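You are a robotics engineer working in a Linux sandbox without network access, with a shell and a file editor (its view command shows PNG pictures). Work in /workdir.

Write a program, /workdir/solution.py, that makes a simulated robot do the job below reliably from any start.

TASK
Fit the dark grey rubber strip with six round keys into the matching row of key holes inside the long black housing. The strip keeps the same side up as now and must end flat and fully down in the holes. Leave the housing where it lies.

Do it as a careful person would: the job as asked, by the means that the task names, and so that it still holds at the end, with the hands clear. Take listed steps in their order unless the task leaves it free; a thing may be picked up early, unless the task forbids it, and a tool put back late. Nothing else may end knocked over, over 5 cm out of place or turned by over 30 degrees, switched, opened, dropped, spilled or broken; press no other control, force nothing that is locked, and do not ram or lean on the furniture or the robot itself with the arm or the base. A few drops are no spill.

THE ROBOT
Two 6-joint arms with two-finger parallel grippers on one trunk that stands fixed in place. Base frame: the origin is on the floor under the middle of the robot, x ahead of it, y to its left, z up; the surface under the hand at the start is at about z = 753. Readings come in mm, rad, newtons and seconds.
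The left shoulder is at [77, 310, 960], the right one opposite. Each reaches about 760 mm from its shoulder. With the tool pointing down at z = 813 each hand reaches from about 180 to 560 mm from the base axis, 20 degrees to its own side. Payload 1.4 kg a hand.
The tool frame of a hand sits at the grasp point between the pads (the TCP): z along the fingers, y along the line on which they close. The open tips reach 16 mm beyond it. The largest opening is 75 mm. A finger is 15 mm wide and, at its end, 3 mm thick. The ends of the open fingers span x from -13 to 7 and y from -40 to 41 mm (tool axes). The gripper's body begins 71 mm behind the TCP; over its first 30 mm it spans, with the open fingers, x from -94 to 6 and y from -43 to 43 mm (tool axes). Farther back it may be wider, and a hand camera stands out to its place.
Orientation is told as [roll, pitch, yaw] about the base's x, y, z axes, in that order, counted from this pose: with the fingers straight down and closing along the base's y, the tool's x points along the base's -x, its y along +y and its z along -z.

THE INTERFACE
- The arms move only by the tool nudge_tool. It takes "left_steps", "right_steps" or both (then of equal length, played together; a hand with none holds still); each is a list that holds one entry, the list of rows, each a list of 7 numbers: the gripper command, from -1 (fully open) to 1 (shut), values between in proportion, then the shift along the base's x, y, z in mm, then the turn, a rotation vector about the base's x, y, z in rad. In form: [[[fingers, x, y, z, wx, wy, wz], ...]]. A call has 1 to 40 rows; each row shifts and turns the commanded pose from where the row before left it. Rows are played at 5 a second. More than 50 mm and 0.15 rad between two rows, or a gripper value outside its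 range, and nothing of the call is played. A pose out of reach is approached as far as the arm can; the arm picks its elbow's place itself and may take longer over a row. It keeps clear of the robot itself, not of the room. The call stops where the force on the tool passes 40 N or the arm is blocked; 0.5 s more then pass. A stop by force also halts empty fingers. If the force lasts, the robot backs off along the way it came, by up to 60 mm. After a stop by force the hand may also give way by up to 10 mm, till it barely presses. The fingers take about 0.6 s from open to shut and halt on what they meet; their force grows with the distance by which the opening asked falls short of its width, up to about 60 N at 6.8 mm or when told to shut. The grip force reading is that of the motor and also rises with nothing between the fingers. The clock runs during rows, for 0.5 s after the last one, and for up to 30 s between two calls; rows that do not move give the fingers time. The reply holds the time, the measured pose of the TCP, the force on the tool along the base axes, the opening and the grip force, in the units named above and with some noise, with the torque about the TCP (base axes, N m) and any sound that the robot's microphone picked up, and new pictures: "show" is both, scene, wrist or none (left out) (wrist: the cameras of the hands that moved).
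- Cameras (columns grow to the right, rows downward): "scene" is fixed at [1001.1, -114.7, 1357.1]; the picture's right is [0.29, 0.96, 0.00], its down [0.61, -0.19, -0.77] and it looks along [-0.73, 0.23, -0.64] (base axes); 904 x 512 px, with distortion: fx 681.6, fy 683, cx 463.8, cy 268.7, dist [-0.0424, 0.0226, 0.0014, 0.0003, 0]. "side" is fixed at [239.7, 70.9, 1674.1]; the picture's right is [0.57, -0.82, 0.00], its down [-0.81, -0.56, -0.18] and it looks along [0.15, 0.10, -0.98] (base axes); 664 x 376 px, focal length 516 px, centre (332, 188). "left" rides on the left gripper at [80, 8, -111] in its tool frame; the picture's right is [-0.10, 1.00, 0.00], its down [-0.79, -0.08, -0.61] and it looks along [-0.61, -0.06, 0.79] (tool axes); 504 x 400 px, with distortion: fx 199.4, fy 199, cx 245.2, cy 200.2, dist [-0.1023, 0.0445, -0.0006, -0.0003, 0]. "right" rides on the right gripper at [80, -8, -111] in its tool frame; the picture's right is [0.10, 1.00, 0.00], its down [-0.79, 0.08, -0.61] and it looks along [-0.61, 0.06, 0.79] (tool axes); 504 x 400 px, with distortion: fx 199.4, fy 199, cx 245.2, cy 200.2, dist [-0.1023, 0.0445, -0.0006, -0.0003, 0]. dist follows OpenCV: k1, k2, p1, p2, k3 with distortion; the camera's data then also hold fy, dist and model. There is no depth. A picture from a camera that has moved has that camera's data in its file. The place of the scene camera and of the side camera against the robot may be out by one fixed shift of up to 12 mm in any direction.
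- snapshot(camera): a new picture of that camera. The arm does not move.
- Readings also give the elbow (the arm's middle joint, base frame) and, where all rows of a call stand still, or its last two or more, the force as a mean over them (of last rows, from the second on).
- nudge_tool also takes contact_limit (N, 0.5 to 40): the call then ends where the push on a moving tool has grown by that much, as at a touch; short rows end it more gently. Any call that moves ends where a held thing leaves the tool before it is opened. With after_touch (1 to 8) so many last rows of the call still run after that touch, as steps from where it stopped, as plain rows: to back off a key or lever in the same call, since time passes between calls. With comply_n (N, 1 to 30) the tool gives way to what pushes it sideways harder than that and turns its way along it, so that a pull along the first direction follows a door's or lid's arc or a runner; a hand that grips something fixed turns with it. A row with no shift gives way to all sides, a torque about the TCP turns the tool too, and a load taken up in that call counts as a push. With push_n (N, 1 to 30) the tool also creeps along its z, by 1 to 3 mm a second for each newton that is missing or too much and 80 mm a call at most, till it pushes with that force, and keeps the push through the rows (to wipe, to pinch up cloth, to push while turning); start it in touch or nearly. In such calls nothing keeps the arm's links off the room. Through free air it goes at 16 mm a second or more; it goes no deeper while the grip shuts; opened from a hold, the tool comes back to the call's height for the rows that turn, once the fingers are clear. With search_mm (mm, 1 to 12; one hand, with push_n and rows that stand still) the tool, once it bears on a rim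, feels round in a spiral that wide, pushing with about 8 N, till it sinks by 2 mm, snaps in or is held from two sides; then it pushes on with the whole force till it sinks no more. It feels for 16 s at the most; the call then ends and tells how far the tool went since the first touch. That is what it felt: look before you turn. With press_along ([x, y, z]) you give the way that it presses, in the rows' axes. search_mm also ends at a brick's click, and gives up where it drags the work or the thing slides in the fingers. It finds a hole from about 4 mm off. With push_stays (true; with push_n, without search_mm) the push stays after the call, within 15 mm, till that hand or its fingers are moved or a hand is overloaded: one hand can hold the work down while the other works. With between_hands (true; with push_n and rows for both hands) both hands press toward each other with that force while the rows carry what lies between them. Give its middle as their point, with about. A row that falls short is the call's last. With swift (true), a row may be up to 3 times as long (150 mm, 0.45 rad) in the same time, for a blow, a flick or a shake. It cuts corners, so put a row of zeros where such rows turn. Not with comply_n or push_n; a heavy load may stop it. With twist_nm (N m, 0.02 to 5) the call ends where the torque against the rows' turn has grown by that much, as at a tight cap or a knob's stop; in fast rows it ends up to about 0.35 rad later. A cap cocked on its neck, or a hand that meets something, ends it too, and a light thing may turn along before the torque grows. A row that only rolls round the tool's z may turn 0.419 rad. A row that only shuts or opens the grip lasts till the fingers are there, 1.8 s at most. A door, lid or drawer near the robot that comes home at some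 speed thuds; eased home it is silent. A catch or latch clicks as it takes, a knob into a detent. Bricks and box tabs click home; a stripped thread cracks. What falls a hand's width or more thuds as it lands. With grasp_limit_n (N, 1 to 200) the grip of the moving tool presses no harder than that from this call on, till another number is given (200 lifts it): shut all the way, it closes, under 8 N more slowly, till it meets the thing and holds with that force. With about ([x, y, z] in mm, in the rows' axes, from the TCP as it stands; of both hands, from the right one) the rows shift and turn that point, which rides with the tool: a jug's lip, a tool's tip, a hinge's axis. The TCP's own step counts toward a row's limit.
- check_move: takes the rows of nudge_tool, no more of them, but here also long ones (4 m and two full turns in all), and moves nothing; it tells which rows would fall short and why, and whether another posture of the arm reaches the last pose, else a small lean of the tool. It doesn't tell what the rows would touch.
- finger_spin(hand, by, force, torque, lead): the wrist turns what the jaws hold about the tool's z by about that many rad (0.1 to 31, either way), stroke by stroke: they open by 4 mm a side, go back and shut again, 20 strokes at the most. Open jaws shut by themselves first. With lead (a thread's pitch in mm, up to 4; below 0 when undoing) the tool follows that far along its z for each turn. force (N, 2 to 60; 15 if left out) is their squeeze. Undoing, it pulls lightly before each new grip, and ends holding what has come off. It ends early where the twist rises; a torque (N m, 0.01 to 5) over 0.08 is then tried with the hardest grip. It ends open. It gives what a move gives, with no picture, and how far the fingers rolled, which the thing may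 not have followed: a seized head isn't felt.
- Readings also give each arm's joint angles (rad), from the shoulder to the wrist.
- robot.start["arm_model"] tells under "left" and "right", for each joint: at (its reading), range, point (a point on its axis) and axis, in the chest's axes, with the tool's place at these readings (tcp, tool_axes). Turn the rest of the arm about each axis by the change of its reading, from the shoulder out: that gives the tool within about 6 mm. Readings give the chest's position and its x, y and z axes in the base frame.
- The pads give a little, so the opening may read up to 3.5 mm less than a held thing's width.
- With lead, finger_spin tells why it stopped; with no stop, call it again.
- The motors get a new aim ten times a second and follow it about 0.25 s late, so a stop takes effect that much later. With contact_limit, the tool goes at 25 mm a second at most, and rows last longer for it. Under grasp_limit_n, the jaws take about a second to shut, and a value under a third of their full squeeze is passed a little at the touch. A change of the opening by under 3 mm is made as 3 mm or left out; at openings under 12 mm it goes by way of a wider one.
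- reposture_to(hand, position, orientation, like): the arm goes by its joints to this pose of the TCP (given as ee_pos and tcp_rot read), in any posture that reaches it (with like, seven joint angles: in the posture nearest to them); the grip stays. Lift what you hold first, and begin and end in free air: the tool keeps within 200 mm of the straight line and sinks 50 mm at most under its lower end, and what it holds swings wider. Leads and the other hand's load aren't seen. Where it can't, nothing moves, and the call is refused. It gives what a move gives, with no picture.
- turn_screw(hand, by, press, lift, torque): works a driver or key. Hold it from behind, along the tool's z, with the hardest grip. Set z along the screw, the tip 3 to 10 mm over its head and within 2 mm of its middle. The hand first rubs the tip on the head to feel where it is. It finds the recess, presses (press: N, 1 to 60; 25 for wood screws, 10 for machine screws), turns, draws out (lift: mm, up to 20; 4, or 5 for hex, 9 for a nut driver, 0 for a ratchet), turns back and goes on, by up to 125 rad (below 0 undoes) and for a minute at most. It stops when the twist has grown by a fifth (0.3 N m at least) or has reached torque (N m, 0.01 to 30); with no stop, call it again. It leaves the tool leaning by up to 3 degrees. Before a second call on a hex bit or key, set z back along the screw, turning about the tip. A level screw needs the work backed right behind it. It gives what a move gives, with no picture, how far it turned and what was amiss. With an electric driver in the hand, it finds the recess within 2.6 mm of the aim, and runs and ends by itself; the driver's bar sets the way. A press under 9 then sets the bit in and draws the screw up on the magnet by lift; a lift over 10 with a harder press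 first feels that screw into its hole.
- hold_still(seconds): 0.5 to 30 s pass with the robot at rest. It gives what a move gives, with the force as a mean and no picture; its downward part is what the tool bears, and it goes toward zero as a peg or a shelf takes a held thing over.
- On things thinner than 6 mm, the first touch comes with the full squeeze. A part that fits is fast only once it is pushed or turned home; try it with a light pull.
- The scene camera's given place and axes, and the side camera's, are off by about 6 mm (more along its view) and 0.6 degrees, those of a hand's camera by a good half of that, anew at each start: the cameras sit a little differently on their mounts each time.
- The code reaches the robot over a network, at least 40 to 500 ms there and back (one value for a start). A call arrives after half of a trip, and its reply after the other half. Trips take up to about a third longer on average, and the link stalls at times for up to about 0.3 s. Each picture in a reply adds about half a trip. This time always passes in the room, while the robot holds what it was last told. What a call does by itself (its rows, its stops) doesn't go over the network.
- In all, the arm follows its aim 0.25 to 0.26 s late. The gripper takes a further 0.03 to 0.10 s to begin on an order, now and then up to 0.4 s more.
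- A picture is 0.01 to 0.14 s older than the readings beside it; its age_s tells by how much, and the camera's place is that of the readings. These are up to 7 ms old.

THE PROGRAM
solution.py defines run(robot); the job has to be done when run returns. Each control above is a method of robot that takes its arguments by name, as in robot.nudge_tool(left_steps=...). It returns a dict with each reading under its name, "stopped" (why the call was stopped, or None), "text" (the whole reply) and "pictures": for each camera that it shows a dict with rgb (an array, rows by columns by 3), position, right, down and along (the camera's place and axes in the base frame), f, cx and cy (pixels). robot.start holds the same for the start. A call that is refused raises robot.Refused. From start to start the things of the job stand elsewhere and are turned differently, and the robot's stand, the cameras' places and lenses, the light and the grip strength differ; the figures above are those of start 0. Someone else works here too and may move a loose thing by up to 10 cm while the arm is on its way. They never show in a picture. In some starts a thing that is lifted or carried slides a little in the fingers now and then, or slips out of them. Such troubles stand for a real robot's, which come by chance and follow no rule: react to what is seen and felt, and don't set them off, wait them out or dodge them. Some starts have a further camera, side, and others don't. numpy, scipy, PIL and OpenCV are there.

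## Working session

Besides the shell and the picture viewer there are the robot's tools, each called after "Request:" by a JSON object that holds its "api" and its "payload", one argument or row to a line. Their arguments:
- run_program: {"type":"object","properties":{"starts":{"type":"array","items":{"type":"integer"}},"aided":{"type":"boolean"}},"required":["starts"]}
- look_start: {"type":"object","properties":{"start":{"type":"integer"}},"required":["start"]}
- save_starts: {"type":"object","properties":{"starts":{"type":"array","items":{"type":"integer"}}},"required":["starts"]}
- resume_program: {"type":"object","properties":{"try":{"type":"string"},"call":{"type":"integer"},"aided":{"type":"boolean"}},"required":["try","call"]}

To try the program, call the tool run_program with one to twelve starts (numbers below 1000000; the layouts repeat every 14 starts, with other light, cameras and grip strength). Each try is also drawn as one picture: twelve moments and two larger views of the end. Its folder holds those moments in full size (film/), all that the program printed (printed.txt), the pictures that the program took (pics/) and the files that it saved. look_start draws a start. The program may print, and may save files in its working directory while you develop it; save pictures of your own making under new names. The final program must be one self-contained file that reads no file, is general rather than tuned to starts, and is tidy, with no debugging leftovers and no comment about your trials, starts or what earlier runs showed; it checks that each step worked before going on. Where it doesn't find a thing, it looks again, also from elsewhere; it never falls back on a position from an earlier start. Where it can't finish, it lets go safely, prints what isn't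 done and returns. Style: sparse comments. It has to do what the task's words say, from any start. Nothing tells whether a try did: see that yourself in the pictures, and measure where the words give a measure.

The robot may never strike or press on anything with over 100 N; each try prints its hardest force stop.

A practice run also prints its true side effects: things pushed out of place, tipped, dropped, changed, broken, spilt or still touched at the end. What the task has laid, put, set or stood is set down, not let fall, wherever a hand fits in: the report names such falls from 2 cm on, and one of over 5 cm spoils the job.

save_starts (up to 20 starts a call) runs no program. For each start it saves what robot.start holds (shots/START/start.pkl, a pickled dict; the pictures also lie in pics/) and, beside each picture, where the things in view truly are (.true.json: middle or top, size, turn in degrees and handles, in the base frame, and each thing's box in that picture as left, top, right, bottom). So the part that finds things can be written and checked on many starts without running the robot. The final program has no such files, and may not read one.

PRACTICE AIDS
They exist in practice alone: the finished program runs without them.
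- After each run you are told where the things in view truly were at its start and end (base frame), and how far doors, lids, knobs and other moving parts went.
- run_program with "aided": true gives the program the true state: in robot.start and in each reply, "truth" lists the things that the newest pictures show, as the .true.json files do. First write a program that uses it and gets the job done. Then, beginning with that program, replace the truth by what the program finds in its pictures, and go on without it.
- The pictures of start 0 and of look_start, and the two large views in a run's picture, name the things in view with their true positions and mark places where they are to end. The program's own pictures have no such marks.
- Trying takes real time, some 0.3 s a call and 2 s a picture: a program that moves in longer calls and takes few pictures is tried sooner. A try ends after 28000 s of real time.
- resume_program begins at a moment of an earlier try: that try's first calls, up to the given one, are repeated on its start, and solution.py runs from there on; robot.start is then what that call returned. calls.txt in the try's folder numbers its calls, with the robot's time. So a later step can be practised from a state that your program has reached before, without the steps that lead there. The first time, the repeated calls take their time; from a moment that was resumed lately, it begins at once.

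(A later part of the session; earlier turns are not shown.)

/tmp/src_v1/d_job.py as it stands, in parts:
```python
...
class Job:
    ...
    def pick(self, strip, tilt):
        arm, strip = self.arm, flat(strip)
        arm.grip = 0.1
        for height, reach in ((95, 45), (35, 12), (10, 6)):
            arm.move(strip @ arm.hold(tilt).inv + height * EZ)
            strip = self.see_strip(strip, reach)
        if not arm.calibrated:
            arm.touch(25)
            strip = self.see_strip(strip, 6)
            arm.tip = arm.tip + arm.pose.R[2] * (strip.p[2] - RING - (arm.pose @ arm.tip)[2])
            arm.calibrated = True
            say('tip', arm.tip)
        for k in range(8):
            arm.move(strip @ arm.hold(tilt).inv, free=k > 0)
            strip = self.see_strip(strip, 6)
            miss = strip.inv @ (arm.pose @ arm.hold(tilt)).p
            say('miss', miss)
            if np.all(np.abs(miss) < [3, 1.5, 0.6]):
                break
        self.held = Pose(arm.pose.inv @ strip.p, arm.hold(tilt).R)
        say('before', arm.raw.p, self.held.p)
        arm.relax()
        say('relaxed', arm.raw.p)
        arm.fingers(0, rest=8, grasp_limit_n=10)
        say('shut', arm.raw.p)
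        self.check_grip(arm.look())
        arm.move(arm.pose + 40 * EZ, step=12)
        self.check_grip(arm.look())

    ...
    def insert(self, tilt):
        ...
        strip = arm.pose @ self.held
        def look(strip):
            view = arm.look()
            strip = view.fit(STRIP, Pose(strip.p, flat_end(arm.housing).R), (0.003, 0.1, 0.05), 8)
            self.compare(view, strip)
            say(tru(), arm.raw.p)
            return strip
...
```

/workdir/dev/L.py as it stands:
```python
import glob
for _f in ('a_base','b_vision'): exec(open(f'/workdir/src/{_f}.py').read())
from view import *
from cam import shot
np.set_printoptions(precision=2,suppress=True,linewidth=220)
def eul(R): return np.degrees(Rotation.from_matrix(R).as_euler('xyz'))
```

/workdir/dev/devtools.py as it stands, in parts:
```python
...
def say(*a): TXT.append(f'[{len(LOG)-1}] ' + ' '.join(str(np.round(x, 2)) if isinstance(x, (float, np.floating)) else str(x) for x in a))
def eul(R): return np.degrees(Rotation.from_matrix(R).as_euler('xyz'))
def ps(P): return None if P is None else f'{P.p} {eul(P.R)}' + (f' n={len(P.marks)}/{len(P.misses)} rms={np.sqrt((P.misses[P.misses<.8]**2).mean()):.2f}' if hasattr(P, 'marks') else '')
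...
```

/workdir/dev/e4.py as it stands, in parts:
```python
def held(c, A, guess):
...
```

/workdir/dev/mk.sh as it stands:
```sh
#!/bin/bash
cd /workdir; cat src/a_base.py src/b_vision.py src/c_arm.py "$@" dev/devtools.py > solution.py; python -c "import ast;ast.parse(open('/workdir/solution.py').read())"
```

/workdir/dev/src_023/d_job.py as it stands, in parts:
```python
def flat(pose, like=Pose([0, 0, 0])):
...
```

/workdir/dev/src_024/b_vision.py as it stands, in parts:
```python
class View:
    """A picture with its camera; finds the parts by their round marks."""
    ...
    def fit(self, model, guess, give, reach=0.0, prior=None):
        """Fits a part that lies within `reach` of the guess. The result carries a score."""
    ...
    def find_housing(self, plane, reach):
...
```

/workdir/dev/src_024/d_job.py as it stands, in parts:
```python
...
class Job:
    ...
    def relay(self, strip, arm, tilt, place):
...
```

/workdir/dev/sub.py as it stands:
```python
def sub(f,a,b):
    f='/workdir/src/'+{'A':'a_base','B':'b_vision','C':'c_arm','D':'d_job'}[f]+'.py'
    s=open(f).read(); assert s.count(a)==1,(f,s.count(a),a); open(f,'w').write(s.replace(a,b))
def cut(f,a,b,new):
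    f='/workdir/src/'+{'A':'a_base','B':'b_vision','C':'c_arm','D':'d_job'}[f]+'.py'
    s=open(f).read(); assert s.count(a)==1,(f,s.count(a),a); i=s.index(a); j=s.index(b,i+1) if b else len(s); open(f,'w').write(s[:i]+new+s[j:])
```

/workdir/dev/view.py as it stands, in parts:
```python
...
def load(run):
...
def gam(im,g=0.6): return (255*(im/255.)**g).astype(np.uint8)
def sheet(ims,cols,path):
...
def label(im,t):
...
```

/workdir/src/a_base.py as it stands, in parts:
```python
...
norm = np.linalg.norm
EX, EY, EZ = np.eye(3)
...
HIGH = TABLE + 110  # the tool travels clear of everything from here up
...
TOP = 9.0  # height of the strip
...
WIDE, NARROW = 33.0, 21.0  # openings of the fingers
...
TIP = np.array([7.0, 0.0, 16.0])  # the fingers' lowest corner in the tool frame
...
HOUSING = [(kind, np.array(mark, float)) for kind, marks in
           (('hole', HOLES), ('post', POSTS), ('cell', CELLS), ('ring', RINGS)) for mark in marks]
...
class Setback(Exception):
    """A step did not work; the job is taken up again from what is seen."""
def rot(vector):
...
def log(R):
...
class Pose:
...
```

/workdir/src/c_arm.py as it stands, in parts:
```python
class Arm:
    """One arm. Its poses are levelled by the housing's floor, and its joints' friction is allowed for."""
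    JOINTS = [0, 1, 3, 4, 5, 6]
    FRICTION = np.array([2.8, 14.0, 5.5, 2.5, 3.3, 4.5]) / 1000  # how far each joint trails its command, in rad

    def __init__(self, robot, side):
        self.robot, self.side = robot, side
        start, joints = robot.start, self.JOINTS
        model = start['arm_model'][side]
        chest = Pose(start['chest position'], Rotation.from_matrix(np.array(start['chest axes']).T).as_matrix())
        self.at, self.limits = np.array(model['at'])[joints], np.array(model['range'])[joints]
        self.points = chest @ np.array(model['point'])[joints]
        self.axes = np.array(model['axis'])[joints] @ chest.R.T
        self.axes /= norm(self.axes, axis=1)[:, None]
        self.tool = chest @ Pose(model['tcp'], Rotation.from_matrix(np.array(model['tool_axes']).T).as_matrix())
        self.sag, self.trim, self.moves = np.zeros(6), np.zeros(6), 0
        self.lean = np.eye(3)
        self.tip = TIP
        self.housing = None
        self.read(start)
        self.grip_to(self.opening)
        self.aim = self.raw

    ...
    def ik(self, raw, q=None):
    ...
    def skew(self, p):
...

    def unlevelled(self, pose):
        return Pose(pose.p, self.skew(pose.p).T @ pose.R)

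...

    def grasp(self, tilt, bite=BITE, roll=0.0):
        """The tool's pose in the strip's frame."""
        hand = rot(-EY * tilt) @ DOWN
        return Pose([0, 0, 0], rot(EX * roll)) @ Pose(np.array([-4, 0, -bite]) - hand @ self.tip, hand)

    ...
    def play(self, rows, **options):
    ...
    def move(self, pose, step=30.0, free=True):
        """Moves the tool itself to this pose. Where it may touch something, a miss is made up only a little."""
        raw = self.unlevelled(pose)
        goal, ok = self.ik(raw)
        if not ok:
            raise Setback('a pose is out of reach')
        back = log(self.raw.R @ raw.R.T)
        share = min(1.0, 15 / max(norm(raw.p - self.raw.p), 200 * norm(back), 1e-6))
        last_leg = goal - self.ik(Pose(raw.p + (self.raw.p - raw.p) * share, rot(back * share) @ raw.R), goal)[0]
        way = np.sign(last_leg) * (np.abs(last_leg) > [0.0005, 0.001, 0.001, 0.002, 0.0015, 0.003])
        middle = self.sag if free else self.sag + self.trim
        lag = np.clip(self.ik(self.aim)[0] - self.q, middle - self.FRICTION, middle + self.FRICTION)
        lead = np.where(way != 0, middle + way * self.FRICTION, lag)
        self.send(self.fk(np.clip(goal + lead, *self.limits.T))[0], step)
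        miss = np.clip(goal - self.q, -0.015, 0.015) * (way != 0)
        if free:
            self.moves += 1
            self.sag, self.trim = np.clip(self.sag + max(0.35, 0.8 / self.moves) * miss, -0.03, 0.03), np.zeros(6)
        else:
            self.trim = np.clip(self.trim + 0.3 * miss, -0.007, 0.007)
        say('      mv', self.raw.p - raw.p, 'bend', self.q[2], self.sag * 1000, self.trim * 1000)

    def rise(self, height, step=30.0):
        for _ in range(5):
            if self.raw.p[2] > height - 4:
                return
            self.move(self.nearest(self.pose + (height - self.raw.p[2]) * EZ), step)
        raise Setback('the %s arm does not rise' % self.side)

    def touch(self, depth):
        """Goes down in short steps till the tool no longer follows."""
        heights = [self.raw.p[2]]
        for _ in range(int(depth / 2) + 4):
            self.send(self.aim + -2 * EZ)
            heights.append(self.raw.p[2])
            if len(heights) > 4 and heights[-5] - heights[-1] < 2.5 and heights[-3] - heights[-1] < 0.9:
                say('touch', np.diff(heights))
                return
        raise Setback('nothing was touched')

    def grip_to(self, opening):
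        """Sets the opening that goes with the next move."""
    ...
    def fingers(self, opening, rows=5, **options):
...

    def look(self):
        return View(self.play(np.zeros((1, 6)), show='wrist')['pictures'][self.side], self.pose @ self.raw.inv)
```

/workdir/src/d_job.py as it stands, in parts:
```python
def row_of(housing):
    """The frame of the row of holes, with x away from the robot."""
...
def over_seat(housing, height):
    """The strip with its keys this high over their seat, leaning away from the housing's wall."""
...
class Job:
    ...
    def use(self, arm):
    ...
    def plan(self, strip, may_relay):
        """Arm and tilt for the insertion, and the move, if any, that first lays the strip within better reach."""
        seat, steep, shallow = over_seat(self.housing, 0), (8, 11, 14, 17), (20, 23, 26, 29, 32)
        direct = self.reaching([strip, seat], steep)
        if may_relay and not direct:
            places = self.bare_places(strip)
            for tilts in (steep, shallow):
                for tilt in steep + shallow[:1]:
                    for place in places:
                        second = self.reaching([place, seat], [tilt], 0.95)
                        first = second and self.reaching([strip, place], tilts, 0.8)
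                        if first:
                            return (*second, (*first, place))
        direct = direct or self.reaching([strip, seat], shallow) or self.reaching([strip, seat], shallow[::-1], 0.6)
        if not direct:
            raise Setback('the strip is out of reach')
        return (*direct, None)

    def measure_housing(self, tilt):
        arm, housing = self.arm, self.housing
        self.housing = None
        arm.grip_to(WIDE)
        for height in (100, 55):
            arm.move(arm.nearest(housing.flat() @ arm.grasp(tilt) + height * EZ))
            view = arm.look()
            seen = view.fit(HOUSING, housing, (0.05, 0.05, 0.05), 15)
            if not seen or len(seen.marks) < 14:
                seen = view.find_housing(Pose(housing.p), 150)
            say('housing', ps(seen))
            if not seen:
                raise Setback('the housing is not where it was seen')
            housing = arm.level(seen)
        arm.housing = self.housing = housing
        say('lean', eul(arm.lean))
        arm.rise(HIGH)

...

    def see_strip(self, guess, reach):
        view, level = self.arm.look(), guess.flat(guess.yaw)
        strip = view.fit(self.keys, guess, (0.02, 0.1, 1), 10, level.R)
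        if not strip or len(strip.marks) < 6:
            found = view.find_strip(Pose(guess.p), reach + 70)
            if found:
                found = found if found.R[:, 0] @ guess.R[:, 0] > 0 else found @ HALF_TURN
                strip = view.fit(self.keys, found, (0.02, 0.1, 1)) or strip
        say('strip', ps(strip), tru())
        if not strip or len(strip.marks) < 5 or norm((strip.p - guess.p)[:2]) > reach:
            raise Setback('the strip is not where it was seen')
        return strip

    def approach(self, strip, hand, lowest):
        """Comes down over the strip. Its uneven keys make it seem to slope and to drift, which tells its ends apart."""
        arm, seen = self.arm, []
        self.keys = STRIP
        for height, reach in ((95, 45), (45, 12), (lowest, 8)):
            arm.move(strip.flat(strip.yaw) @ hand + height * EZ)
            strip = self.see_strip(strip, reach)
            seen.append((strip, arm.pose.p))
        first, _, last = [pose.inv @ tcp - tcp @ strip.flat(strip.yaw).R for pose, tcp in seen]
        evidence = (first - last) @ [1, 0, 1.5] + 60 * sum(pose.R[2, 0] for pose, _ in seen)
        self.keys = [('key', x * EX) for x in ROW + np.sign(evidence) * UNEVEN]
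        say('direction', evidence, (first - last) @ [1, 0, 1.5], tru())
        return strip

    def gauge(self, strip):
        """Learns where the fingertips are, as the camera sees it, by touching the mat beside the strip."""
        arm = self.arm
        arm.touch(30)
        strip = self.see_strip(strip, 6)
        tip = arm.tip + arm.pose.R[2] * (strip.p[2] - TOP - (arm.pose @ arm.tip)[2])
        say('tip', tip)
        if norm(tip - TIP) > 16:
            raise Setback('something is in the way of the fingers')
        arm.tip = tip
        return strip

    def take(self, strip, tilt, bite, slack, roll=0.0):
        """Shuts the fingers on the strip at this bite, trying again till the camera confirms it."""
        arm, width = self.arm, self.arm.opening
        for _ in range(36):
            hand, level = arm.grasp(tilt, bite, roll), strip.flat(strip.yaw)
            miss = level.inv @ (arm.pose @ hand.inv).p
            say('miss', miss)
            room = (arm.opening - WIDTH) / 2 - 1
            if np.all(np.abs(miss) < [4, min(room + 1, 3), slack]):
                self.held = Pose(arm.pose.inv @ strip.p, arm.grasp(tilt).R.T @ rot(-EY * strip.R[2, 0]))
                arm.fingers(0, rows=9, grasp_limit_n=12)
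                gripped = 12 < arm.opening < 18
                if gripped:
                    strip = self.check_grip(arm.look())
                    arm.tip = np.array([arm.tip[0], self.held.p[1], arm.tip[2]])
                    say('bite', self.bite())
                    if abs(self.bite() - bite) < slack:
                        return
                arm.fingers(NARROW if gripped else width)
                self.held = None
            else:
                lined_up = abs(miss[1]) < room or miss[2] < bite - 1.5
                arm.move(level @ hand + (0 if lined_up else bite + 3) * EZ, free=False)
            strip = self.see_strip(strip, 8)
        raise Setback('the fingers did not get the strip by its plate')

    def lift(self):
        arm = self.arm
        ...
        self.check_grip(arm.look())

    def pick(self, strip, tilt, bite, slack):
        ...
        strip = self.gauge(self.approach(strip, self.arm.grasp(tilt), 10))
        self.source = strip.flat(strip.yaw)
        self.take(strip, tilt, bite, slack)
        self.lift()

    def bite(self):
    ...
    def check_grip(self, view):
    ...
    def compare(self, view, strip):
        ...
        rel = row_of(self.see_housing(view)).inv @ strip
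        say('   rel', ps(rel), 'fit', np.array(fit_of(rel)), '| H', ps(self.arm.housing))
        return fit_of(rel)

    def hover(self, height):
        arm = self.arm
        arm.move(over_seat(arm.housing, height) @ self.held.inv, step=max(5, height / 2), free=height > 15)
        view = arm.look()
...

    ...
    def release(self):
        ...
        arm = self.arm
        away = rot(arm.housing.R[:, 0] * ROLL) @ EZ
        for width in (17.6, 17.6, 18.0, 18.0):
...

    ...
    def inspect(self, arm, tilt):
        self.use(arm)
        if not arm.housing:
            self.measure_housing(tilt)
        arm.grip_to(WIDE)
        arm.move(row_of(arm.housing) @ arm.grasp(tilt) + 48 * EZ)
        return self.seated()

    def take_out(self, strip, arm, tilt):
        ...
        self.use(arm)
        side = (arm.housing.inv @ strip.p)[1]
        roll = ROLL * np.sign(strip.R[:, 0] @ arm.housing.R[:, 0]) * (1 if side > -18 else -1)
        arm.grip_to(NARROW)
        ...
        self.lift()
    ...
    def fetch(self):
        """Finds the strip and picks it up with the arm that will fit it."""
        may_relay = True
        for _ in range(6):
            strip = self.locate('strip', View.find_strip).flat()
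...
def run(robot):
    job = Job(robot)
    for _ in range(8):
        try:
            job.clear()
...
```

```bash
cd /workdir/dev; cat > q1.py <<'E'
from L import *
L=load('026_start28')
for i in (15,16,17,18,19,27,28,29,30,40,41,42):
    n,k,r=L[i]
    print(i,n,r['time_s'],r.get('left_ee_pos'),r.get('left_tcp_rot'),r.get('left_joint angles'),r.get('left_force'),r.get('left_opening'), len(k.get('left_steps',[[]])[0]))
ims=[label(gam(L[i][2]['pictures']['left']['rgb']),str(i)) for i in (17,18,41,42)]
sheet(ims,2,'/tmp/a.png')
print(L[16][2]['text'][:600])
E
python q1.py
```

```text
Traceback (most recent call last):
  File "/workdir/dev/q1.py", line 5, in <module>
    print(i,n,r['time_s'],r.get('left_ee_pos'),r.get('left_tcp_rot'),r.get('left_joint angles'),r.get('left_force'),r.get('left_opening'), len(k.get('left_steps',[[]])[0]))
              ~^^^^^^^^^^
KeyError: 'time_s'
```

View /tmp/a.png

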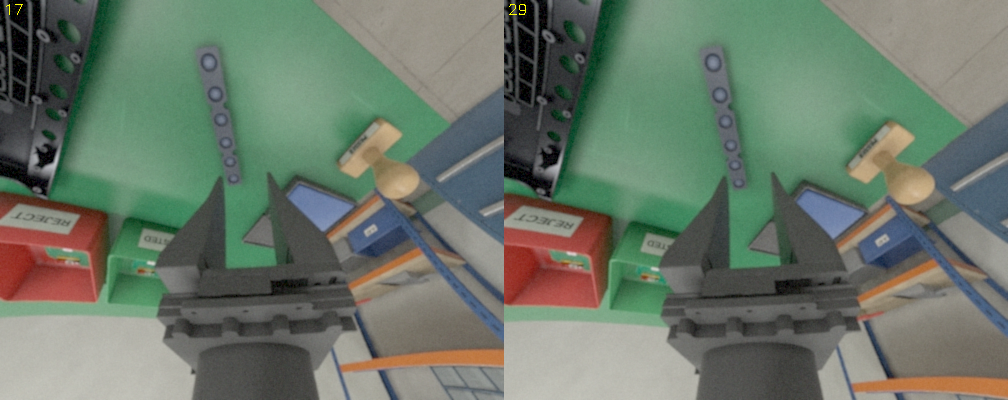

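```bash
cd /workdir/dev; sed -i "s/r\['time_s'\]/r.get('time_s')/" q1.py; python q1.py
```

```text
15 snapshot None None None None None None 0
16 nudge_tool 24.5 [513.6, 35.3, 876.6] [-0.063, -0.223, 0.564] [0.508, 1.136, 0.0, 0.475, 1.367, 1.735, 1.052] [-11.3, 8.3, -1.7] 32.6 15
17 nudge_tool 25.3 [525.7, 28.5, 875.6] [-0.114, -0.248, 0.578] [0.508, 1.136, 0.0, 0.485, 1.302, 1.735, 1.052] [-13.1, 8.7, -5.3] 32.6 1
18 nudge_tool 26.2 [526.3, 28.3, 876.2] [-0.115, -0.25, 0.578] [0.508, 1.136, 0.0, 0.482, 1.302, 1.735, 1.054] [-11.7, 8.0, -3.9] 32.6 1
19 nudge_tool 30.5 [265.7, 402.6, 992.9] [0.023, -0.033, 0.003] [-0.386, -0.044, 0.0, 1.812, 1.333, 1.58, -0.382] [0.7, 1.6, 2.8] 32.6 15
27 snapshot None None None None None None 0
28 nudge_tool 52.5 [515.4, 40.4, 870.8] [-0.071, -0.173, 0.55] [0.482, 1.168, 0.0, 0.438, 1.384, 1.682, 1.018] [-10.2, 5.7, -2.7] 32.6 15
29 nudge_tool 53.5 [533.9, 29.2, 878.2] [-0.159, -0.224, 0.571] [0.485, 1.145, 0.0, 0.463, 1.285, 1.682, 1.023] [-11.8, 8.3, -5.2] 32.6 1
30 nudge_tool 54.4 [535.2, 28.5, 873.4] [-0.157, -0.224, 0.571] [0.485, 1.157, 0.0, 0.457, 1.278, 1.682, 1.023] [-13.1, 7.4, -5.3] 32.6 1
40 nudge_tool 73.8 [497.6, 41.1, 868.9] [-0.004, -0.188, 0.55] [0.513, 1.119, 0.0, 0.536, 1.391, 1.733, 1.054] [-11.6, 7.7, -2.1] 32.6 15
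41 nudge_tool 74.6 [507.8, 35.4, 867.4] [-0.045, -0.211, 0.556] [0.513, 1.119, 0.0, 0.545, 1.335, 1.733, 1.054] [-13.4, 7.8, -3.2] 32.6 1
42 nudge_tool 75.5 [508.3, 35.1, 867.9] [-0.047, -0.213, 0.557] [0.513, 1.119, 0.0, 0.543, 1.335, 1.733, 1.054] [-12.8, 7.8, -3.8] 32.6 1
time_s: 24.5
left_ee_pos: [513.6, 35.3, 876.6]
left_tcp_rot: [-0.063, -0.223, 0.564]
left_force: [-11.3, 8.3, -1.7]
left_torque: [-0.26, -0.4, -0.1]
left_opening: 32.6
left_gripper_force: 0.1
left_joint angles: [0.508, 1.136, 0.0, 0.475, 1.367, 1.735, 1.052]
left_elbow: [287.0, 174.1, 1070.8]
right_ee_pos: [260.3, -401.0, 981.2]
right_tcp_rot: [-0.038, -0.011, 0.004]
right_force: [0.8, -0.3, -0.8]
right_torque: [-0.04, -0.01, -0.04]
right_opening: 33.0
right_gripper_force: 0.1
right_joint angles: [-0.372, -0.051, 0.0, 1.869, 1.3, 1.602, -0.375]
right_elbow: [65.9, -302.0, 1224.0]
left joints a
```

View /tmp/a.png

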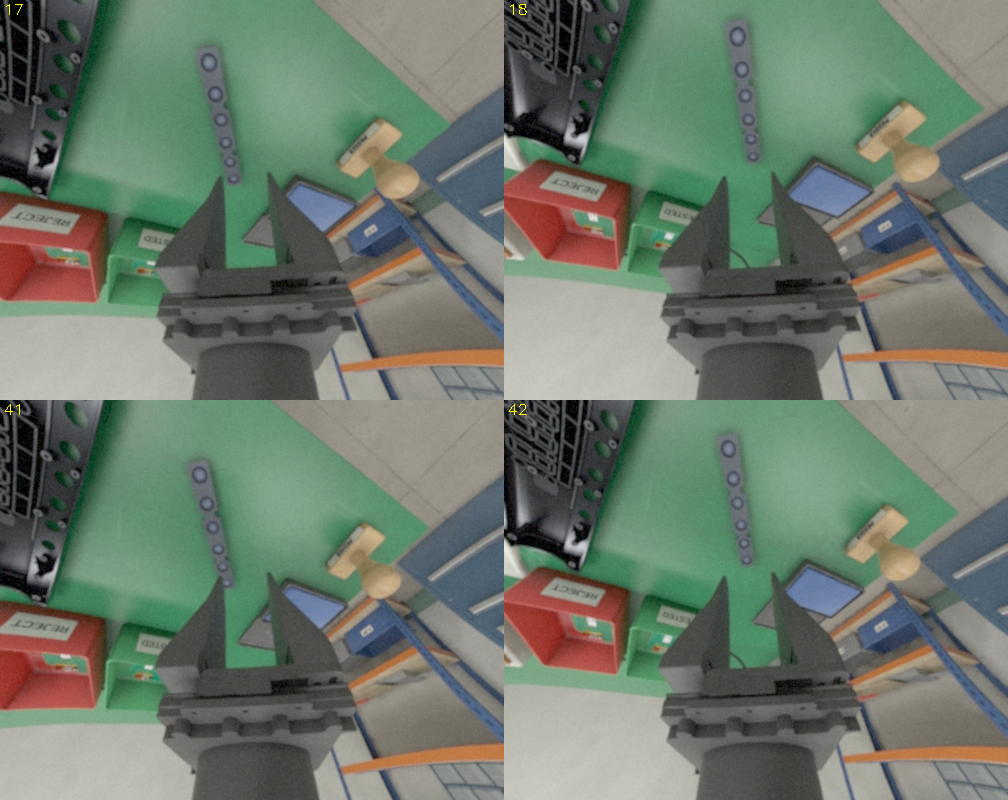

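```bash
cd /workdir/dev; rm -rf src_026; cp -r ../src src_026; cat > e8.py <<'E'
from sub import *
sub('C','''    """One arm. Its poses are levelled by the housing's floor, and its joints' friction is allowed for."""''',
'''    """One arm. Its readings are set right by the housing, and its joints' friction is allowed for."""''')
sub('C','''        self.lean = np.eye(3)
        self.tip = TIP
        self.housing = None
''','''        self.lean, self.shift, self.calibrated = np.eye(3), np.zeros(3), False
        self.tip = TIP
''')
cut('C','    def unlevelled(','    def grasp(','''    def as_read(self, pose):
        p = pose.p - self.shift
        return Pose(p, self.skew(p).T @ pose.R)

    @property
    def pose(self):
        return Pose(self.raw.p + self.shift, self.skew(self.raw.p) @ self.raw.R)

    def correct(self, seen, known):
        """Corrects the readings so that what the camera sees lies where it is known to lie."""
        local, swing = self.pose.inv @ seen.p, self.swing(self.raw.p)
        self.lean = swing.T @ known.R @ seen.R.T @ swing @ self.lean
        self.shift = self.shift + known.p - self.pose @ local

    def reaches(self, pose, bend=0.7):
        """Whether the tool gets there with the elbow still bent this much; a straighter arm is unsteady."""
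        q, ok = self.ik(self.as_read(pose))
        return ok and q[2] > bend and np.all(np.abs(q - self.limits.mean(1)) < np.ptp(self.limits, axis=1) / 2 - 0.04)

    def nearest(self, pose, bend=0.7):
        """This pose, drawn toward the shoulder till it is within reach."""
        for _ in range(40):
            if self.reaches(pose, bend):
                break
            pose = pose + self.swing(pose.p) @ (-5 * EX)
        return pose

''')
sub('C','raw = self.unlevelled(pose)','raw = self.as_read(pose)')
sub('C','''            if self.raw.p[2] > height - 4:
                return
            self.move(self.nearest(self.pose + (height - self.raw.p[2]) * EZ), step)''',
'''            if self.pose.p[2] > height - 4:
                return
            self.move(self.nearest(self.pose + (height - self.pose.p[2]) * EZ, 0.6), step)''')
sub('C','''        for _ in range(int(depth / 2) + 4):''','''        for _ in range(int(depth / 2) + 5):''')
sub('C','''            if len(heights) > 4 and heights[-5] - heights[-1] < 2.5 and heights[-3] - heights[-1] < 0.9:''',
'''            if len(heights) > 4 and np.abs(np.diff(heights[-5:])).max() < 0.65:''')
cut('C','    def look(',None,'''    def look(self):
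        """A picture from the hand, once it is at rest."""
        for _ in range(3):
            before = self.raw.p
            picture = self.play(np.zeros((1, 6)), show='wrist')['pictures'][self.side]
            if norm(self.raw.p - before) < 2:
                break
        return View(picture, self.pose @ self.raw.inv)
''')
cut('D','    def measure_housing(','    def see_strip(','''    def calibrate(self, arm, tilt):
        """Brings the arm's readings into the frame in which the housing was located."""
        self.use(arm)
        known, self.housing = self.housing.flat(self.housing.yaw), None
        arm.grip_to(WIDE)
        for height in (100, 55):
            arm.move(arm.nearest(known.flat() @ arm.grasp(tilt) + height * EZ))
            view = arm.look()
            seen = view.fit(HOUSING, known, (0.05, 0.05, 0.05), 15)
            if not seen or len(seen.marks) < 14:
                seen = view.find_housing(Pose(known.p), 150)
            say('housing', ps(seen), arm.pose.p)
            if not seen or norm(seen.p - known.p) > 60 or norm(log(known.R.T @ seen.R)) > 0.25:
                raise Setback('the housing is not where it was seen')
            arm.correct(seen, known)
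        self.housing, arm.calibrated = known, True
        say('lean', arm.side, eul(arm.lean), arm.shift)
        arm.rise(HIGH)

    def see_housing(self, view):
        self.housing = view.fit(HOUSING, self.housing, (0.03, 0.01, 0.02), 8)
        if not self.housing or len(self.housing.marks) < 8:
            self.housing, self.arm.calibrated = None, False
            raise Setback('the housing is not where it was seen')
        return self.housing

''')
sub('D','''            arm.move(strip.flat(strip.yaw) @ hand + height * EZ)
            strip = self.see_strip(strip, reach)
''','''            pose = strip.flat(strip.yaw) @ hand + height * EZ
            if height == lowest and not arm.reaches(pose, 0.6):
                raise Setback('the strip is farther off than it seemed')
            arm.move(pose if height == lowest else arm.nearest(pose))
            strip = self.see_strip(strip, reach)
''')
cut('D','    def gauge(','    def lift(','''    def gauge(self, strip):
        """Learns where the fingertips are, as the camera sees it, by touching the mat beside the strip."""
        arm = self.arm
        arm.touch(30)
        strip = self.see_strip(strip, 6)
        tip = arm.tip + arm.pose.R[2] * (strip.p[2] - TOP - (arm.pose @ arm.tip)[2])
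        say('tip', tip)
        if norm(tip - TIP) > 16:
            raise Setback('something is in the way of the fingers')
        arm.tip = tip
        return strip

    def take(self, strip, tilt, bite, slack, roll=0.0):
        """Shuts the fingers on the strip at this bite, trying again till the camera confirms it."""
        arm = self.arm
        for _ in range(50):
            strip = self.see_strip(strip, 8)
            hand, level = arm.grasp(tilt, bite, roll), strip.flat(strip.yaw)
            miss = level.inv @ (arm.pose @ hand.inv).p
            say('miss', miss)
            if np.all(np.abs(miss) < [4, 2.5, slack]):
                self.held = Pose(arm.pose.inv @ strip.p, arm.grasp(tilt).R.T @ rot(-EY * strip.R[2, 0]))
                arm.fingers(0, rows=9, grasp_limit_n=12)
                strip = self.check_grip(arm.look())
                arm.tip = np.array([arm.tip[0], self.held.p[1], arm.tip[2]])
                say('bite', self.bite())
                if abs(self.bite() - bite) < slack:
                    return
                arm.fingers(NARROW)
                self.held = None
            else:
                lined_up = abs(miss[1]) < 1.5 or miss[2] < bite - 1.5
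                arm.move(level @ hand + (0 if lined_up else bite + 3) * EZ, free=False)
        raise Setback('the fingers did not get the strip by its plate')

''')
sub('D','''        self.source = strip.flat(strip.yaw)
        self.take(''','''        self.source = strip.flat(strip.yaw)
        self.arm.fingers(NARROW)
        self.take(''')
sub('D',"""'| H', ps(self.arm.housing))""","""'| H', ps(self.housing))""")
sub('D','over_seat(arm.housing, height)','over_seat(self.housing, height)')
sub('D','away = rot(arm.housing.R[:, 0]','away = rot(self.housing.R[:, 0]')
sub('D','''        self.use(arm)
        if not arm.housing:
            self.measure_housing(tilt)
        arm.grip_to(WIDE)
        arm.move(row_of(arm.housing) @''','''        if not arm.calibrated:
            self.calibrate(arm, tilt)
        self.use(arm)
        arm.grip_to(WIDE)
        arm.move(row_of(self.housing) @''')
sub('D','(arm.housing.inv @ strip.p)[1]','(self.housing.inv @ strip.p)[1]')
sub('D','@ arm.housing.R[:, 0]) * (1','@ self.housing.R[:, 0]) * (1')
sub('D','''            if not arm.housing:
                self.use(arm)
                self.measure_housing(tilt)
            elif relay:
''','''            if not arm.calibrated:
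                self.calibrate(arm, tilt)
            elif relay and not relay[0].calibrated:
                self.calibrate(relay[0], 0.4)
            elif relay:
''')
sub('D','''        may_relay = True
        for _ in range(6):''','''        may_relay = True
        for _ in range(8):''')
sub('D','''    for _ in range(8):
        try:''','''    for _ in range(12):
        try:''')
sub('D','shallow[::-1], 0.6)','shallow[::-1], 0.65)')
E
python e8.py; cd ..; grep -n 'arm.housing\|unlevelled\|\.level(' src/*.py; dev/mk.sh src/d_job.py
```

```text
(no output)
```

Request:
{"api": "run_program", "payload": {
  "starts": [34,28,26,33,38,39,40,41],
  "aided": true
}}

```text
start 34: the program ran to its end; ended at 184 s after 156 calls; force stops 0; side effects: none; picture: runs/027_start34/film.png
truly, at the start (base frame, mm): silicone key strip middle [511.0, 132.0, 757.0], turned 0.0 degrees; key holes top [489.0, -9.0, 755.0], turned 5.0 degrees; inspection stamp middle [450.0, 235.0, 792.0], turned 0.0 degrees; lot card middle [416.0, -200.0, 761.0], turned -90.0 degrees; ink pad middle [585.0, 242.0, 761.0], turned -90.0 degrees; panel housing middle [491.0, -30.0, 768.0], turned 5.0 degrees; key strip tray middle [540.0, -200.0, 771.0], turned -92.0 degrees; circuit board middle [464.0, -357.0, 793.0], turned -135.0 degrees; circuit board middle [466.0, -376.0, 783.0], turned -93.0 degrees; circuit board middle [479.0, -349.0, 766.0], turned -105.0 degrees; circuit board middle [511.0, -346.0, 765.0], turned -149.0 degrees; circuit board middle [523.0, -354.0, 784.0], turned -115.0 degrees; tester mains plug middle [745.0, 288.0, 819.0], turned 0.0 degrees; circuit board middle [546.0, -351.0, 772.0], turned 94.0 degrees; circuit board middle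 [493.0, -399.0, 774.0], turned -126.0 degrees
truly, at the end (base frame, mm): silicone key strip middle [488.0, -9.0, 760.0], turned 5.0 degrees; key holes top [489.0, -9.0, 755.0], turned 5.0 degrees; circuit board middle [464.0, -357.0, 793.0], turned -135.0 degrees; circuit board middle [466.0, -376.0, 783.0], turned -93.0 degrees; circuit board middle [479.0, -349.0, 766.0], turned -105.0 degrees; circuit board middle [493.0, -399.0, 774.0], turned -126.0 degrees; inspection stamp middle [450.0, 235.0, 792.0], turned 0.0 degrees; lot card middle [416.0, -200.0, 761.0], turned -90.0 degrees; circuit board middle [511.0, -346.0, 765.0], turned -149.0 degrees; circuit board middle [523.0, -354.0, 784.0], turned -115.0 degrees; circuit board middle [528.0, -419.0, 774.0], turned -139.0 degrees; circuit board middle [546.0, -351.0, 772.0], turned 94.0 degrees; circuit board middle [551.0, -425.0, 776.0], turned -115.0 degrees; circuit board middle [578.0, -426.0, 777.0], turned -142.0 degrees; key strip tray middle [540.0, -200.0, 771.0], turned -92.0 degrees; circuit board middle [599.0, -346.0, 771.0], turned -84.0 degrees
The strip is seated.

start 28: the program ran to its end; ended at 170 s after 139 calls; force stops 0; side effects: none; picture: runs/027_start28/film.png
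truly, at the start (base frame, mm): silicone key strip middle [497.0, 40.0, 757.0], turned 34.0 degrees; key holes top [507.0, -85.0, 755.0], turned -15.0 degrees; inspection stamp middle [450.0, 185.0, 792.0], turned 0.0 degrees; lot card middle [416.0, -250.0, 761.0], turned -90.0 degrees; panel housing middle [501.0, -105.0, 768.0], turned -15.0 degrees; ink pad middle [585.0, 192.0, 761.0], turned -90.0 degrees; key strip tray middle [540.0, -250.0, 771.0], turned -92.0 degrees; circuit board middle [464.0, -407.0, 793.0], turned -135.0 degrees; circuit board middle [466.0, -426.0, 783.0], turned -93.0 degrees; circuit board middle [479.0, -399.0, 766.0], turned -105.0 degrees; circuit board middle [511.0, -396.0, 765.0], turned -149.0 degrees; circuit board middle [523.0, -404.0, 784.0], turned -115.0 degrees; circuit board middle [546.0, -401.0, 772.0], turned 94.0 degrees; circuit board middle [493.0, -449.0, 774.0], turned -126.0 degrees
truly, at the end (base frame, mm): silicone key strip middle [507.0, -83.0, 760.0], turned -15.0 degrees; key holes top [507.0, -83.0, 755.0], turned -15.0 degrees; circuit board middle [464.0, -407.0, 793.0], turned -135.0 degrees; circuit board middle [466.0, -426.0, 783.0], turned -93.0 degrees; lot card middle [416.0, -250.0, 761.0], turned -90.0 degrees; circuit board middle [479.0, -399.0, 766.0], turned -105.0 degrees; circuit board middle [493.0, -449.0, 774.0], turned -126.0 degrees; circuit board middle [511.0, -396.0, 765.0], turned -149.0 degrees; circuit board middle [523.0, -404.0, 784.0], turned -115.0 degrees; circuit board middle [528.0, -469.0, 774.0], turned -139.0 degrees; inspection stamp middle [450.0, 185.0, 792.0], turned 0.0 degrees; circuit board middle [546.0, -401.0, 772.0], turned 94.0 degrees; circuit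 board middle [551.0, -475.0, 776.0], turned -115.0 degrees; key strip tray middle [540.0, -250.0, 771.0], turned -92.0 degrees; circuit board middle [578.0, -476.0, 777.0], turned -142.0 degrees; circuit board middle [599.0, -396.0, 771.0], turned -84.0 degrees
The strip is seated.

start 26: the program ran to its end; ended at 163 s after 118 calls; force stops 0; side effects: none; picture: runs/027_start26/film.png
truly, at the start (base frame, mm): silicone key strip middle [473.0, 63.0, 757.0], turned -147.0 degrees; key holes top [493.0, -117.0, 755.0], turned 163.0 degrees; lot card middle [416.0, -250.0, 761.0], turned -90.0 degrees; panel housing middle [499.0, -97.0, 768.0], turned 163.0 degrees; key strip tray middle [540.0, -250.0, 771.0], turned -92.0 degrees; circuit board middle [464.0, -407.0, 793.0], turned -135.0 degrees; circuit board middle [479.0, -399.0, 766.0], turned -105.0 degrees; inspection stamp middle [450.0, 185.0, 792.0], turned 0.0 degrees; circuit board middle [466.0, -426.0, 783.0], turned -93.0 degrees; circuit board middle [511.0, -396.0, 765.0], turned -149.0 degrees; circuit board middle [523.0, -404.0, 784.0], turned -115.0 degrees; circuit board middle [546.0, -401.0, 772.0], turned 94.0 degrees; circuit board middle [493.0, -449.0, 774.0], turned -126.0 degrees; ink pad middle [585.0, 192.0, 761.0], turned -90.0 degrees; circuit board middle [599.0, -396.0, 771.0], turned -84.0 degrees; circuit board middle [528.0, -469.0, 774.0], turned -139.0 degrees
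truly, at the end (base frame, mm): silicone key strip middle [492.0, -117.0, 760.0], turned 163.0 degrees; key holes top [492.0, -118.0, 755.0], turned 163.0 degrees; circuit board middle [464.0, -407.0, 793.0], turned -135.0 degrees; circuit board middle [466.0, -426.0, 783.0], turned -93.0 degrees; circuit board middle [479.0, -399.0, 766.0], turned -105.0 degrees; lot card middle [416.0, -250.0, 761.0], turned -90.0 degrees; circuit board middle [493.0, -449.0, 774.0], turned -126.0 degrees; circuit board middle [511.0, -396.0, 765.0], turned -149.0 degrees; circuit board middle [523.0, -404.0, 784.0], turned -115.0 degrees; circuit board middle [528.0, -469.0, 774.0], turned -139.0 degrees; inspection stamp middle [450.0, 185.0, 792.0], turned 0.0 degrees; circuit board middle [546.0, -401.0, 772.0], turned 94.0 degrees; circuit board middle [551.0, -475.0, 776.0], turned -115.0 degrees; circuit board middle [578.0, -476.0, 777.0], turned -142.0 degrees; key strip tray middle [540.0, -250.0, 771.0], turned -92.0 degrees; circuit board middle [599.0, -396.0, 771.0], turned -84.0 degrees
The strip is seated.

start 33: the program ran to its end; ended at 198 s after 137 calls; force stops 0; side effects: none; picture: runs/027_start33/film.png
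truly, at the start (base frame, mm): silicone key strip middle [428.0, 99.0, 757.0], turned 132.0 degrees; key holes top [499.0, -22.0, 755.0], turned 2.0 degrees; inspection stamp middle [450.0, 185.0, 792.0], turned 0.0 degrees; lot card middle [416.0, -250.0, 761.0], turned -90.0 degrees; panel housing middle [500.0, -43.0, 768.0], turned 2.0 degrees; key strip tray middle [540.0, -250.0, 771.0], turned -92.0 degrees; ink pad middle [585.0, 192.0, 761.0], turned -90.0 degrees; circuit board middle [464.0, -407.0, 793.0], turned -135.0 degrees; circuit board middle [479.0, -399.0, 766.0], turned -105.0 degrees; circuit board middle [466.0, -426.0, 783.0], turned -93.0 degrees; circuit board middle [511.0, -396.0, 765.0], turned -149.0 degrees; circuit board middle [523.0, -404.0, 784.0], turned -115.0 degrees; circuit board middle [546.0, -401.0, 772.0], turned 94.0 degrees; circuit board middle [493.0, -449.0, 774.0], turned -126.0 degrees; circuit board middle [599.0, -396.0, 771.0], turned -84.0 degrees; tester mains plug middle [745.0, 238.0, 819.0], turned 0.0 degrees
truly, at the end (base frame, mm): silicone key strip middle [499.0, -18.0, 760.0], turned -178.0 degrees; key holes top [499.0, -19.0, 755.0], turned 2.0 degrees; circuit board middle [464.0, -407.0, 793.0], turned -135.0 degrees; circuit board middle [466.0, -426.0, 783.0], turned -93.0 degrees; lot card middle [416.0, -250.0, 761.0], turned -90.0 degrees; circuit board middle [479.0, -399.0, 766.0], turned -105.0 degrees; circuit board middle [493.0, -449.0, 774.0], turned -126.0 degrees; circuit board middle [511.0, -396.0, 765.0], turned -149.0 degrees; circuit board middle [523.0, -404.0, 784.0], turned -115.0 degrees; circuit board middle [528.0, -469.0, 774.0], turned -139.0 degrees; circuit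 board middle [546.0, -401.0, 772.0], turned 94.0 degrees; inspection stamp middle [450.0, 185.0, 792.0], turned 0.0 degrees; circuit board middle [551.0, -475.0, 776.0], turned -115.0 degrees; key strip tray middle [540.0, -250.0, 771.0], turned -92.0 degrees; circuit board middle [578.0, -476.0, 777.0], turned -142.0 degrees; circuit board middle [599.0, -396.0, 771.0], turned -84.0 degrees
The strip is seated.

start 38: the program ran to its end; ended at 106 s after 68 calls; force stops 0; side effects: none; picture: runs/027_start38/film.png
truly, at the start (base frame, mm): silicone key strip middle [473.0, 105.0, 757.0], turned -121.0 degrees; key holes top [487.0, 2.0, 755.0], turned 7.0 degrees; inspection stamp middle [450.0, 235.0, 792.0], turned 0.0 degrees; lot card middle [416.0, -200.0, 761.0], turned -90.0 degrees; panel housing middle [489.0, -19.0, 768.0], turned 7.0 degrees; key strip tray middle [540.0, -200.0, 771.0], turned -92.0 degrees; ink pad middle [585.0, 242.0, 761.0], turned -90.0 degrees; circuit board middle [464.0, -357.0, 793.0], turned -135.0 degrees; circuit board middle [480.0, -349.0, 766.0], turned -105.0 degrees; circuit board middle [511.0, -346.0, 765.0], turned -149.0 degrees; circuit board middle [466.0, -376.0, 783.0], turned -93.0 degrees; circuit board middle [523.0, -354.0, 784.0], turned -115.0 degrees; circuit board middle [546.0, -351.0, 772.0], turned 94.0 degrees; circuit board middle [493.0, -399.0, 774.0], turned -126.0 degrees; circuit board middle [599.0, -346.0, 771.0], turned -84.0 degrees; circuit board middle [528.0, -419.0, 774.0], turned -139.0 degrees
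truly, at the end (base frame, mm): silicone key strip middle [486.0, 2.0, 760.0], turned -174.0 degrees; key holes top [486.0, 3.0, 755.0], turned 6.0 degrees; circuit board middle [464.0, -357.0, 793.0], turned -135.0 degrees; circuit board middle [466.0, -376.0, 783.0], turned -93.0 degrees; circuit board middle [493.0, -399.0, 774.0], turned -126.0 degrees; circuit board middle [480.0, -349.0, 766.0], turned -105.0 degrees; circuit board middle [502.0, -423.0, 776.0], turned -39.0 degrees; inspection stamp middle [450.0, 235.0, 792.0], turned 0.0 degrees; circuit board middle [523.0, -354.0, 784.0], turned -115.0 degrees; circuit board middle [528.0, -419.0, 774.0], turned -139.0 degrees; lot card middle [416.0, -200.0, 761.0], turned -90.0 degrees; circuit board middle [551.0, -425.0, 776.0], turned -115.0 degrees; circuit board middle [546.0, -351.0, 772.0], turned 94.0 degrees; circuit board middle [578.0, -426.0, 777.0], turned -142.0 degrees; circuit board middle [599.0, -346.0, 771.0], turned -84.0 degrees; key strip tray middle [540.0, -200.0, 771.0], turned -92.0 degrees
The strip is seated.

start 39: the program ran to its end; ended at 103 s after 84 calls; force stops 0; side effects: none; picture: runs/027_start39/film.png
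truly, at the start (base frame, mm): silicone key strip middle [343.0, 102.0, 757.0], turned 25.0 degrees; key holes top [420.0, 12.0, 755.0], turned 0.0 degrees; lot card middle [316.0, -200.0, 761.0], turned -90.0 degrees; panel housing middle [420.0, -9.0, 768.0], turned 0.0 degrees; key strip tray middle [440.0, -200.0, 771.0], turned -92.0 degrees; inspection stamp middle [350.0, 235.0, 792.0], turned 0.0 degrees; circuit board middle [364.0, -357.0, 793.0], turned -135.0 degrees; circuit board middle [411.0, -346.0, 765.0], turned -149.0 degrees; circuit board middle [380.0, -349.0, 766.0], turned -105.0 degrees; ink pad middle [485.0, 242.0, 761.0], turned -90.0 degrees; circuit board middle [423.0, -354.0, 784.0], turned -115.0 degrees; circuit board middle [366.0, -376.0, 783.0], turned -93.0 degrees; circuit board middle [446.0, -351.0, 772.0], turned 94.0 degrees; circuit board middle [393.0, -399.0, 774.0], turned -126.0 degrees; circuit board middle [499.0, -346.0, 771.0], turned -84.0 degrees; circuit board middle [428.0, -419.0, 774.0], turned -139.0 degrees
truly, at the end (base frame, mm): silicone key strip middle [420.0, 13.0, 760.0], turned 0.0 degrees; key holes top [420.0, 13.0, 755.0], turned 0.0 degrees; circuit board middle [364.0, -357.0, 793.0], turned -135.0 degrees; circuit board middle [366.0, -376.0, 783.0], turned -93.0 degrees; circuit board middle [393.0, -399.0, 774.0], turned -126.0 degrees; circuit board middle [380.0, -349.0, 766.0], turned -105.0 degrees; circuit board middle [402.0, -423.0, 776.0], turned -39.0 degrees; circuit board middle [423.0, -354.0, 784.0], turned -115.0 degrees; circuit board middle [428.0, -419.0, 774.0], turned -139.0 degrees; circuit board middle [411.0, -346.0, 765.0], turned -149.0 degrees; inspection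 stamp middle [350.0, 235.0, 792.0], turned 0.0 degrees; circuit board middle [451.0, -425.0, 776.0], turned -115.0 degrees; circuit board middle [446.0, -351.0, 772.0], turned 94.0 degrees; circuit board middle [478.0, -426.0, 777.0], turned -142.0 degrees; lot card middle [316.0, -200.0, 761.0], turned -90.0 degrees; circuit board middle [499.0, -346.0, 771.0], turned -84.0 degrees
The strip is seated.

start 40: the program ran to its end; ended at 171 s after 132 calls; force stops 0; side effects: none; picture: runs/027_start40/film.png
truly, at the start (base frame, mm): silicone key strip middle [473.0, 63.0, 757.0], turned -147.0 degrees; key holes top [493.0, -117.0, 755.0], turned 163.0 degrees; inspection stamp middle [450.0, 185.0, 792.0], turned 0.0 degrees; lot card middle [416.0, -250.0, 761.0], turned -90.0 degrees; panel housing middle [499.0, -97.0, 768.0], turned 163.0 degrees; ink pad middle [585.0, 192.0, 761.0], turned -90.0 degrees; key strip tray middle [540.0, -250.0, 771.0], turned -92.0 degrees; circuit board middle [464.0, -407.0, 793.0], turned -135.0 degrees; circuit board middle [479.0, -399.0, 766.0], turned -105.0 degrees; circuit board middle [466.0, -426.0, 783.0], turned -93.0 degrees; circuit board middle [511.0, -396.0, 765.0], turned -149.0 degrees; circuit board middle [523.0, -404.0, 784.0], turned -115.0 degrees; circuit board middle [546.0, -401.0, 772.0], turned 94.0 degrees; circuit board middle [493.0, -449.0, 774.0], turned -126.0 degrees; tester mains plug middle [745.0, 238.0, 819.0], turned 0.0 degrees; circuit board middle [599.0, -396.0, 771.0], turned -84.0 degrees
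truly, at the end (base frame, mm): silicone key strip middle [491.0, -117.0, 760.0], turned 163.0 degrees; key holes top [492.0, -118.0, 755.0], turned 163.0 degrees; circuit board middle [464.0, -407.0, 793.0], turned -135.0 degrees; circuit board middle [466.0, -426.0, 783.0], turned -93.0 degrees; lot card middle [416.0, -250.0, 761.0], turned -90.0 degrees; circuit board middle [479.0, -399.0, 766.0], turned -105.0 degrees; circuit board middle [493.0, -449.0, 774.0], turned -126.0 degrees; circuit board middle [511.0, -396.0, 765.0], turned -149.0 degrees; circuit board middle [523.0, -404.0, 784.0], turned -115.0 degrees; circuit board middle [528.0, -469.0, 774.0], turned -139.0 degrees; inspection stamp middle [450.0, 185.0, 792.0], turned 0.0 degrees; circuit board middle [546.0, -401.0, 772.0], turned 94.0 degrees; circuit board middle [551.0, -475.0, 776.0], turned -115.0 degrees; key strip tray middle [540.0, -250.0, 771.0], turned -92.0 degrees; circuit board middle [578.0, -476.0, 777.0], turned -142.0 degrees; circuit board middle [599.0, -396.0, 771.0], turned -84.0 degrees
The strip is seated.

start 41: the program ran to its end; ended at 109 s after 83 calls; force stops 0; side effects: none; picture: runs/027_start41/film.png
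truly, at the start (base frame, mm): silicone key strip middle [329.0, 129.0, 757.0], turned 134.0 degrees; key holes top [405.0, -16.0, 755.0], turned -177.0 degrees; inspection stamp middle [350.0, 235.0, 792.0], turned 0.0 degrees; lot card middle [316.0, -200.0, 761.0], turned -90.0 degrees; panel housing middle [404.0, 5.0, 768.0], turned -177.0 degrees; ink pad middle [485.0, 242.0, 761.0], turned -90.0 degrees; key strip tray middle [440.0, -200.0, 771.0], turned -92.0 degrees; circuit board middle [364.0, -357.0, 793.0], turned -135.0 degrees; circuit board middle [379.0, -349.0, 766.0], turned -105.0 degrees; circuit board middle [411.0, -346.0, 765.0], turned -149.0 degrees; circuit board middle [366.0, -376.0, 783.0], turned -93.0 degrees; circuit board middle [423.0, -354.0, 784.0], turned -115.0 degrees; circuit board middle [446.0, -351.0, 772.0], turned 94.0 degrees; tester mains plug middle [645.0, 288.0, 819.0], turned 0.0 degrees; green tested bin middle [650.0, 70.0, 783.0], turned -91.0 degrees; circuit board middle [393.0, -399.0, 774.0], turned -126.0 degrees
truly, at the end (base frame, mm): silicone key strip middle [405.0, -16.0, 760.0], turned -177.0 degrees; key holes top [405.0, -17.0, 755.0], turned -177.0 degrees; circuit board middle [364.0, -357.0, 793.0], turned -135.0 degrees; circuit board middle [366.0, -376.0, 783.0], turned -93.0 degrees; circuit board middle [393.0, -399.0, 774.0], turned -126.0 degrees; circuit board middle [379.0, -349.0, 766.0], turned -105.0 degrees; circuit board middle [402.0, -423.0, 776.0], turned -39.0 degrees; circuit board middle [423.0, -354.0, 784.0], turned -115.0 degrees; circuit board middle [428.0, -419.0, 774.0], turned -139.0 degrees; circuit board middle [411.0, -346.0, 765.0], turned -149.0 degrees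; inspection stamp middle [350.0, 235.0, 792.0], turned 0.0 degrees; circuit board middle [451.0, -425.0, 776.0], turned -115.0 degrees; circuit board middle [446.0, -351.0, 772.0], turned 94.0 degrees; circuit board middle [478.0, -426.0, 777.0], turned -142.0 degrees; lot card middle [316.0, -200.0, 761.0], turned -90.0 degrees; circuit board middle [499.0, -346.0, 771.0], turned -84.0 degrees
The strip is seated.
```

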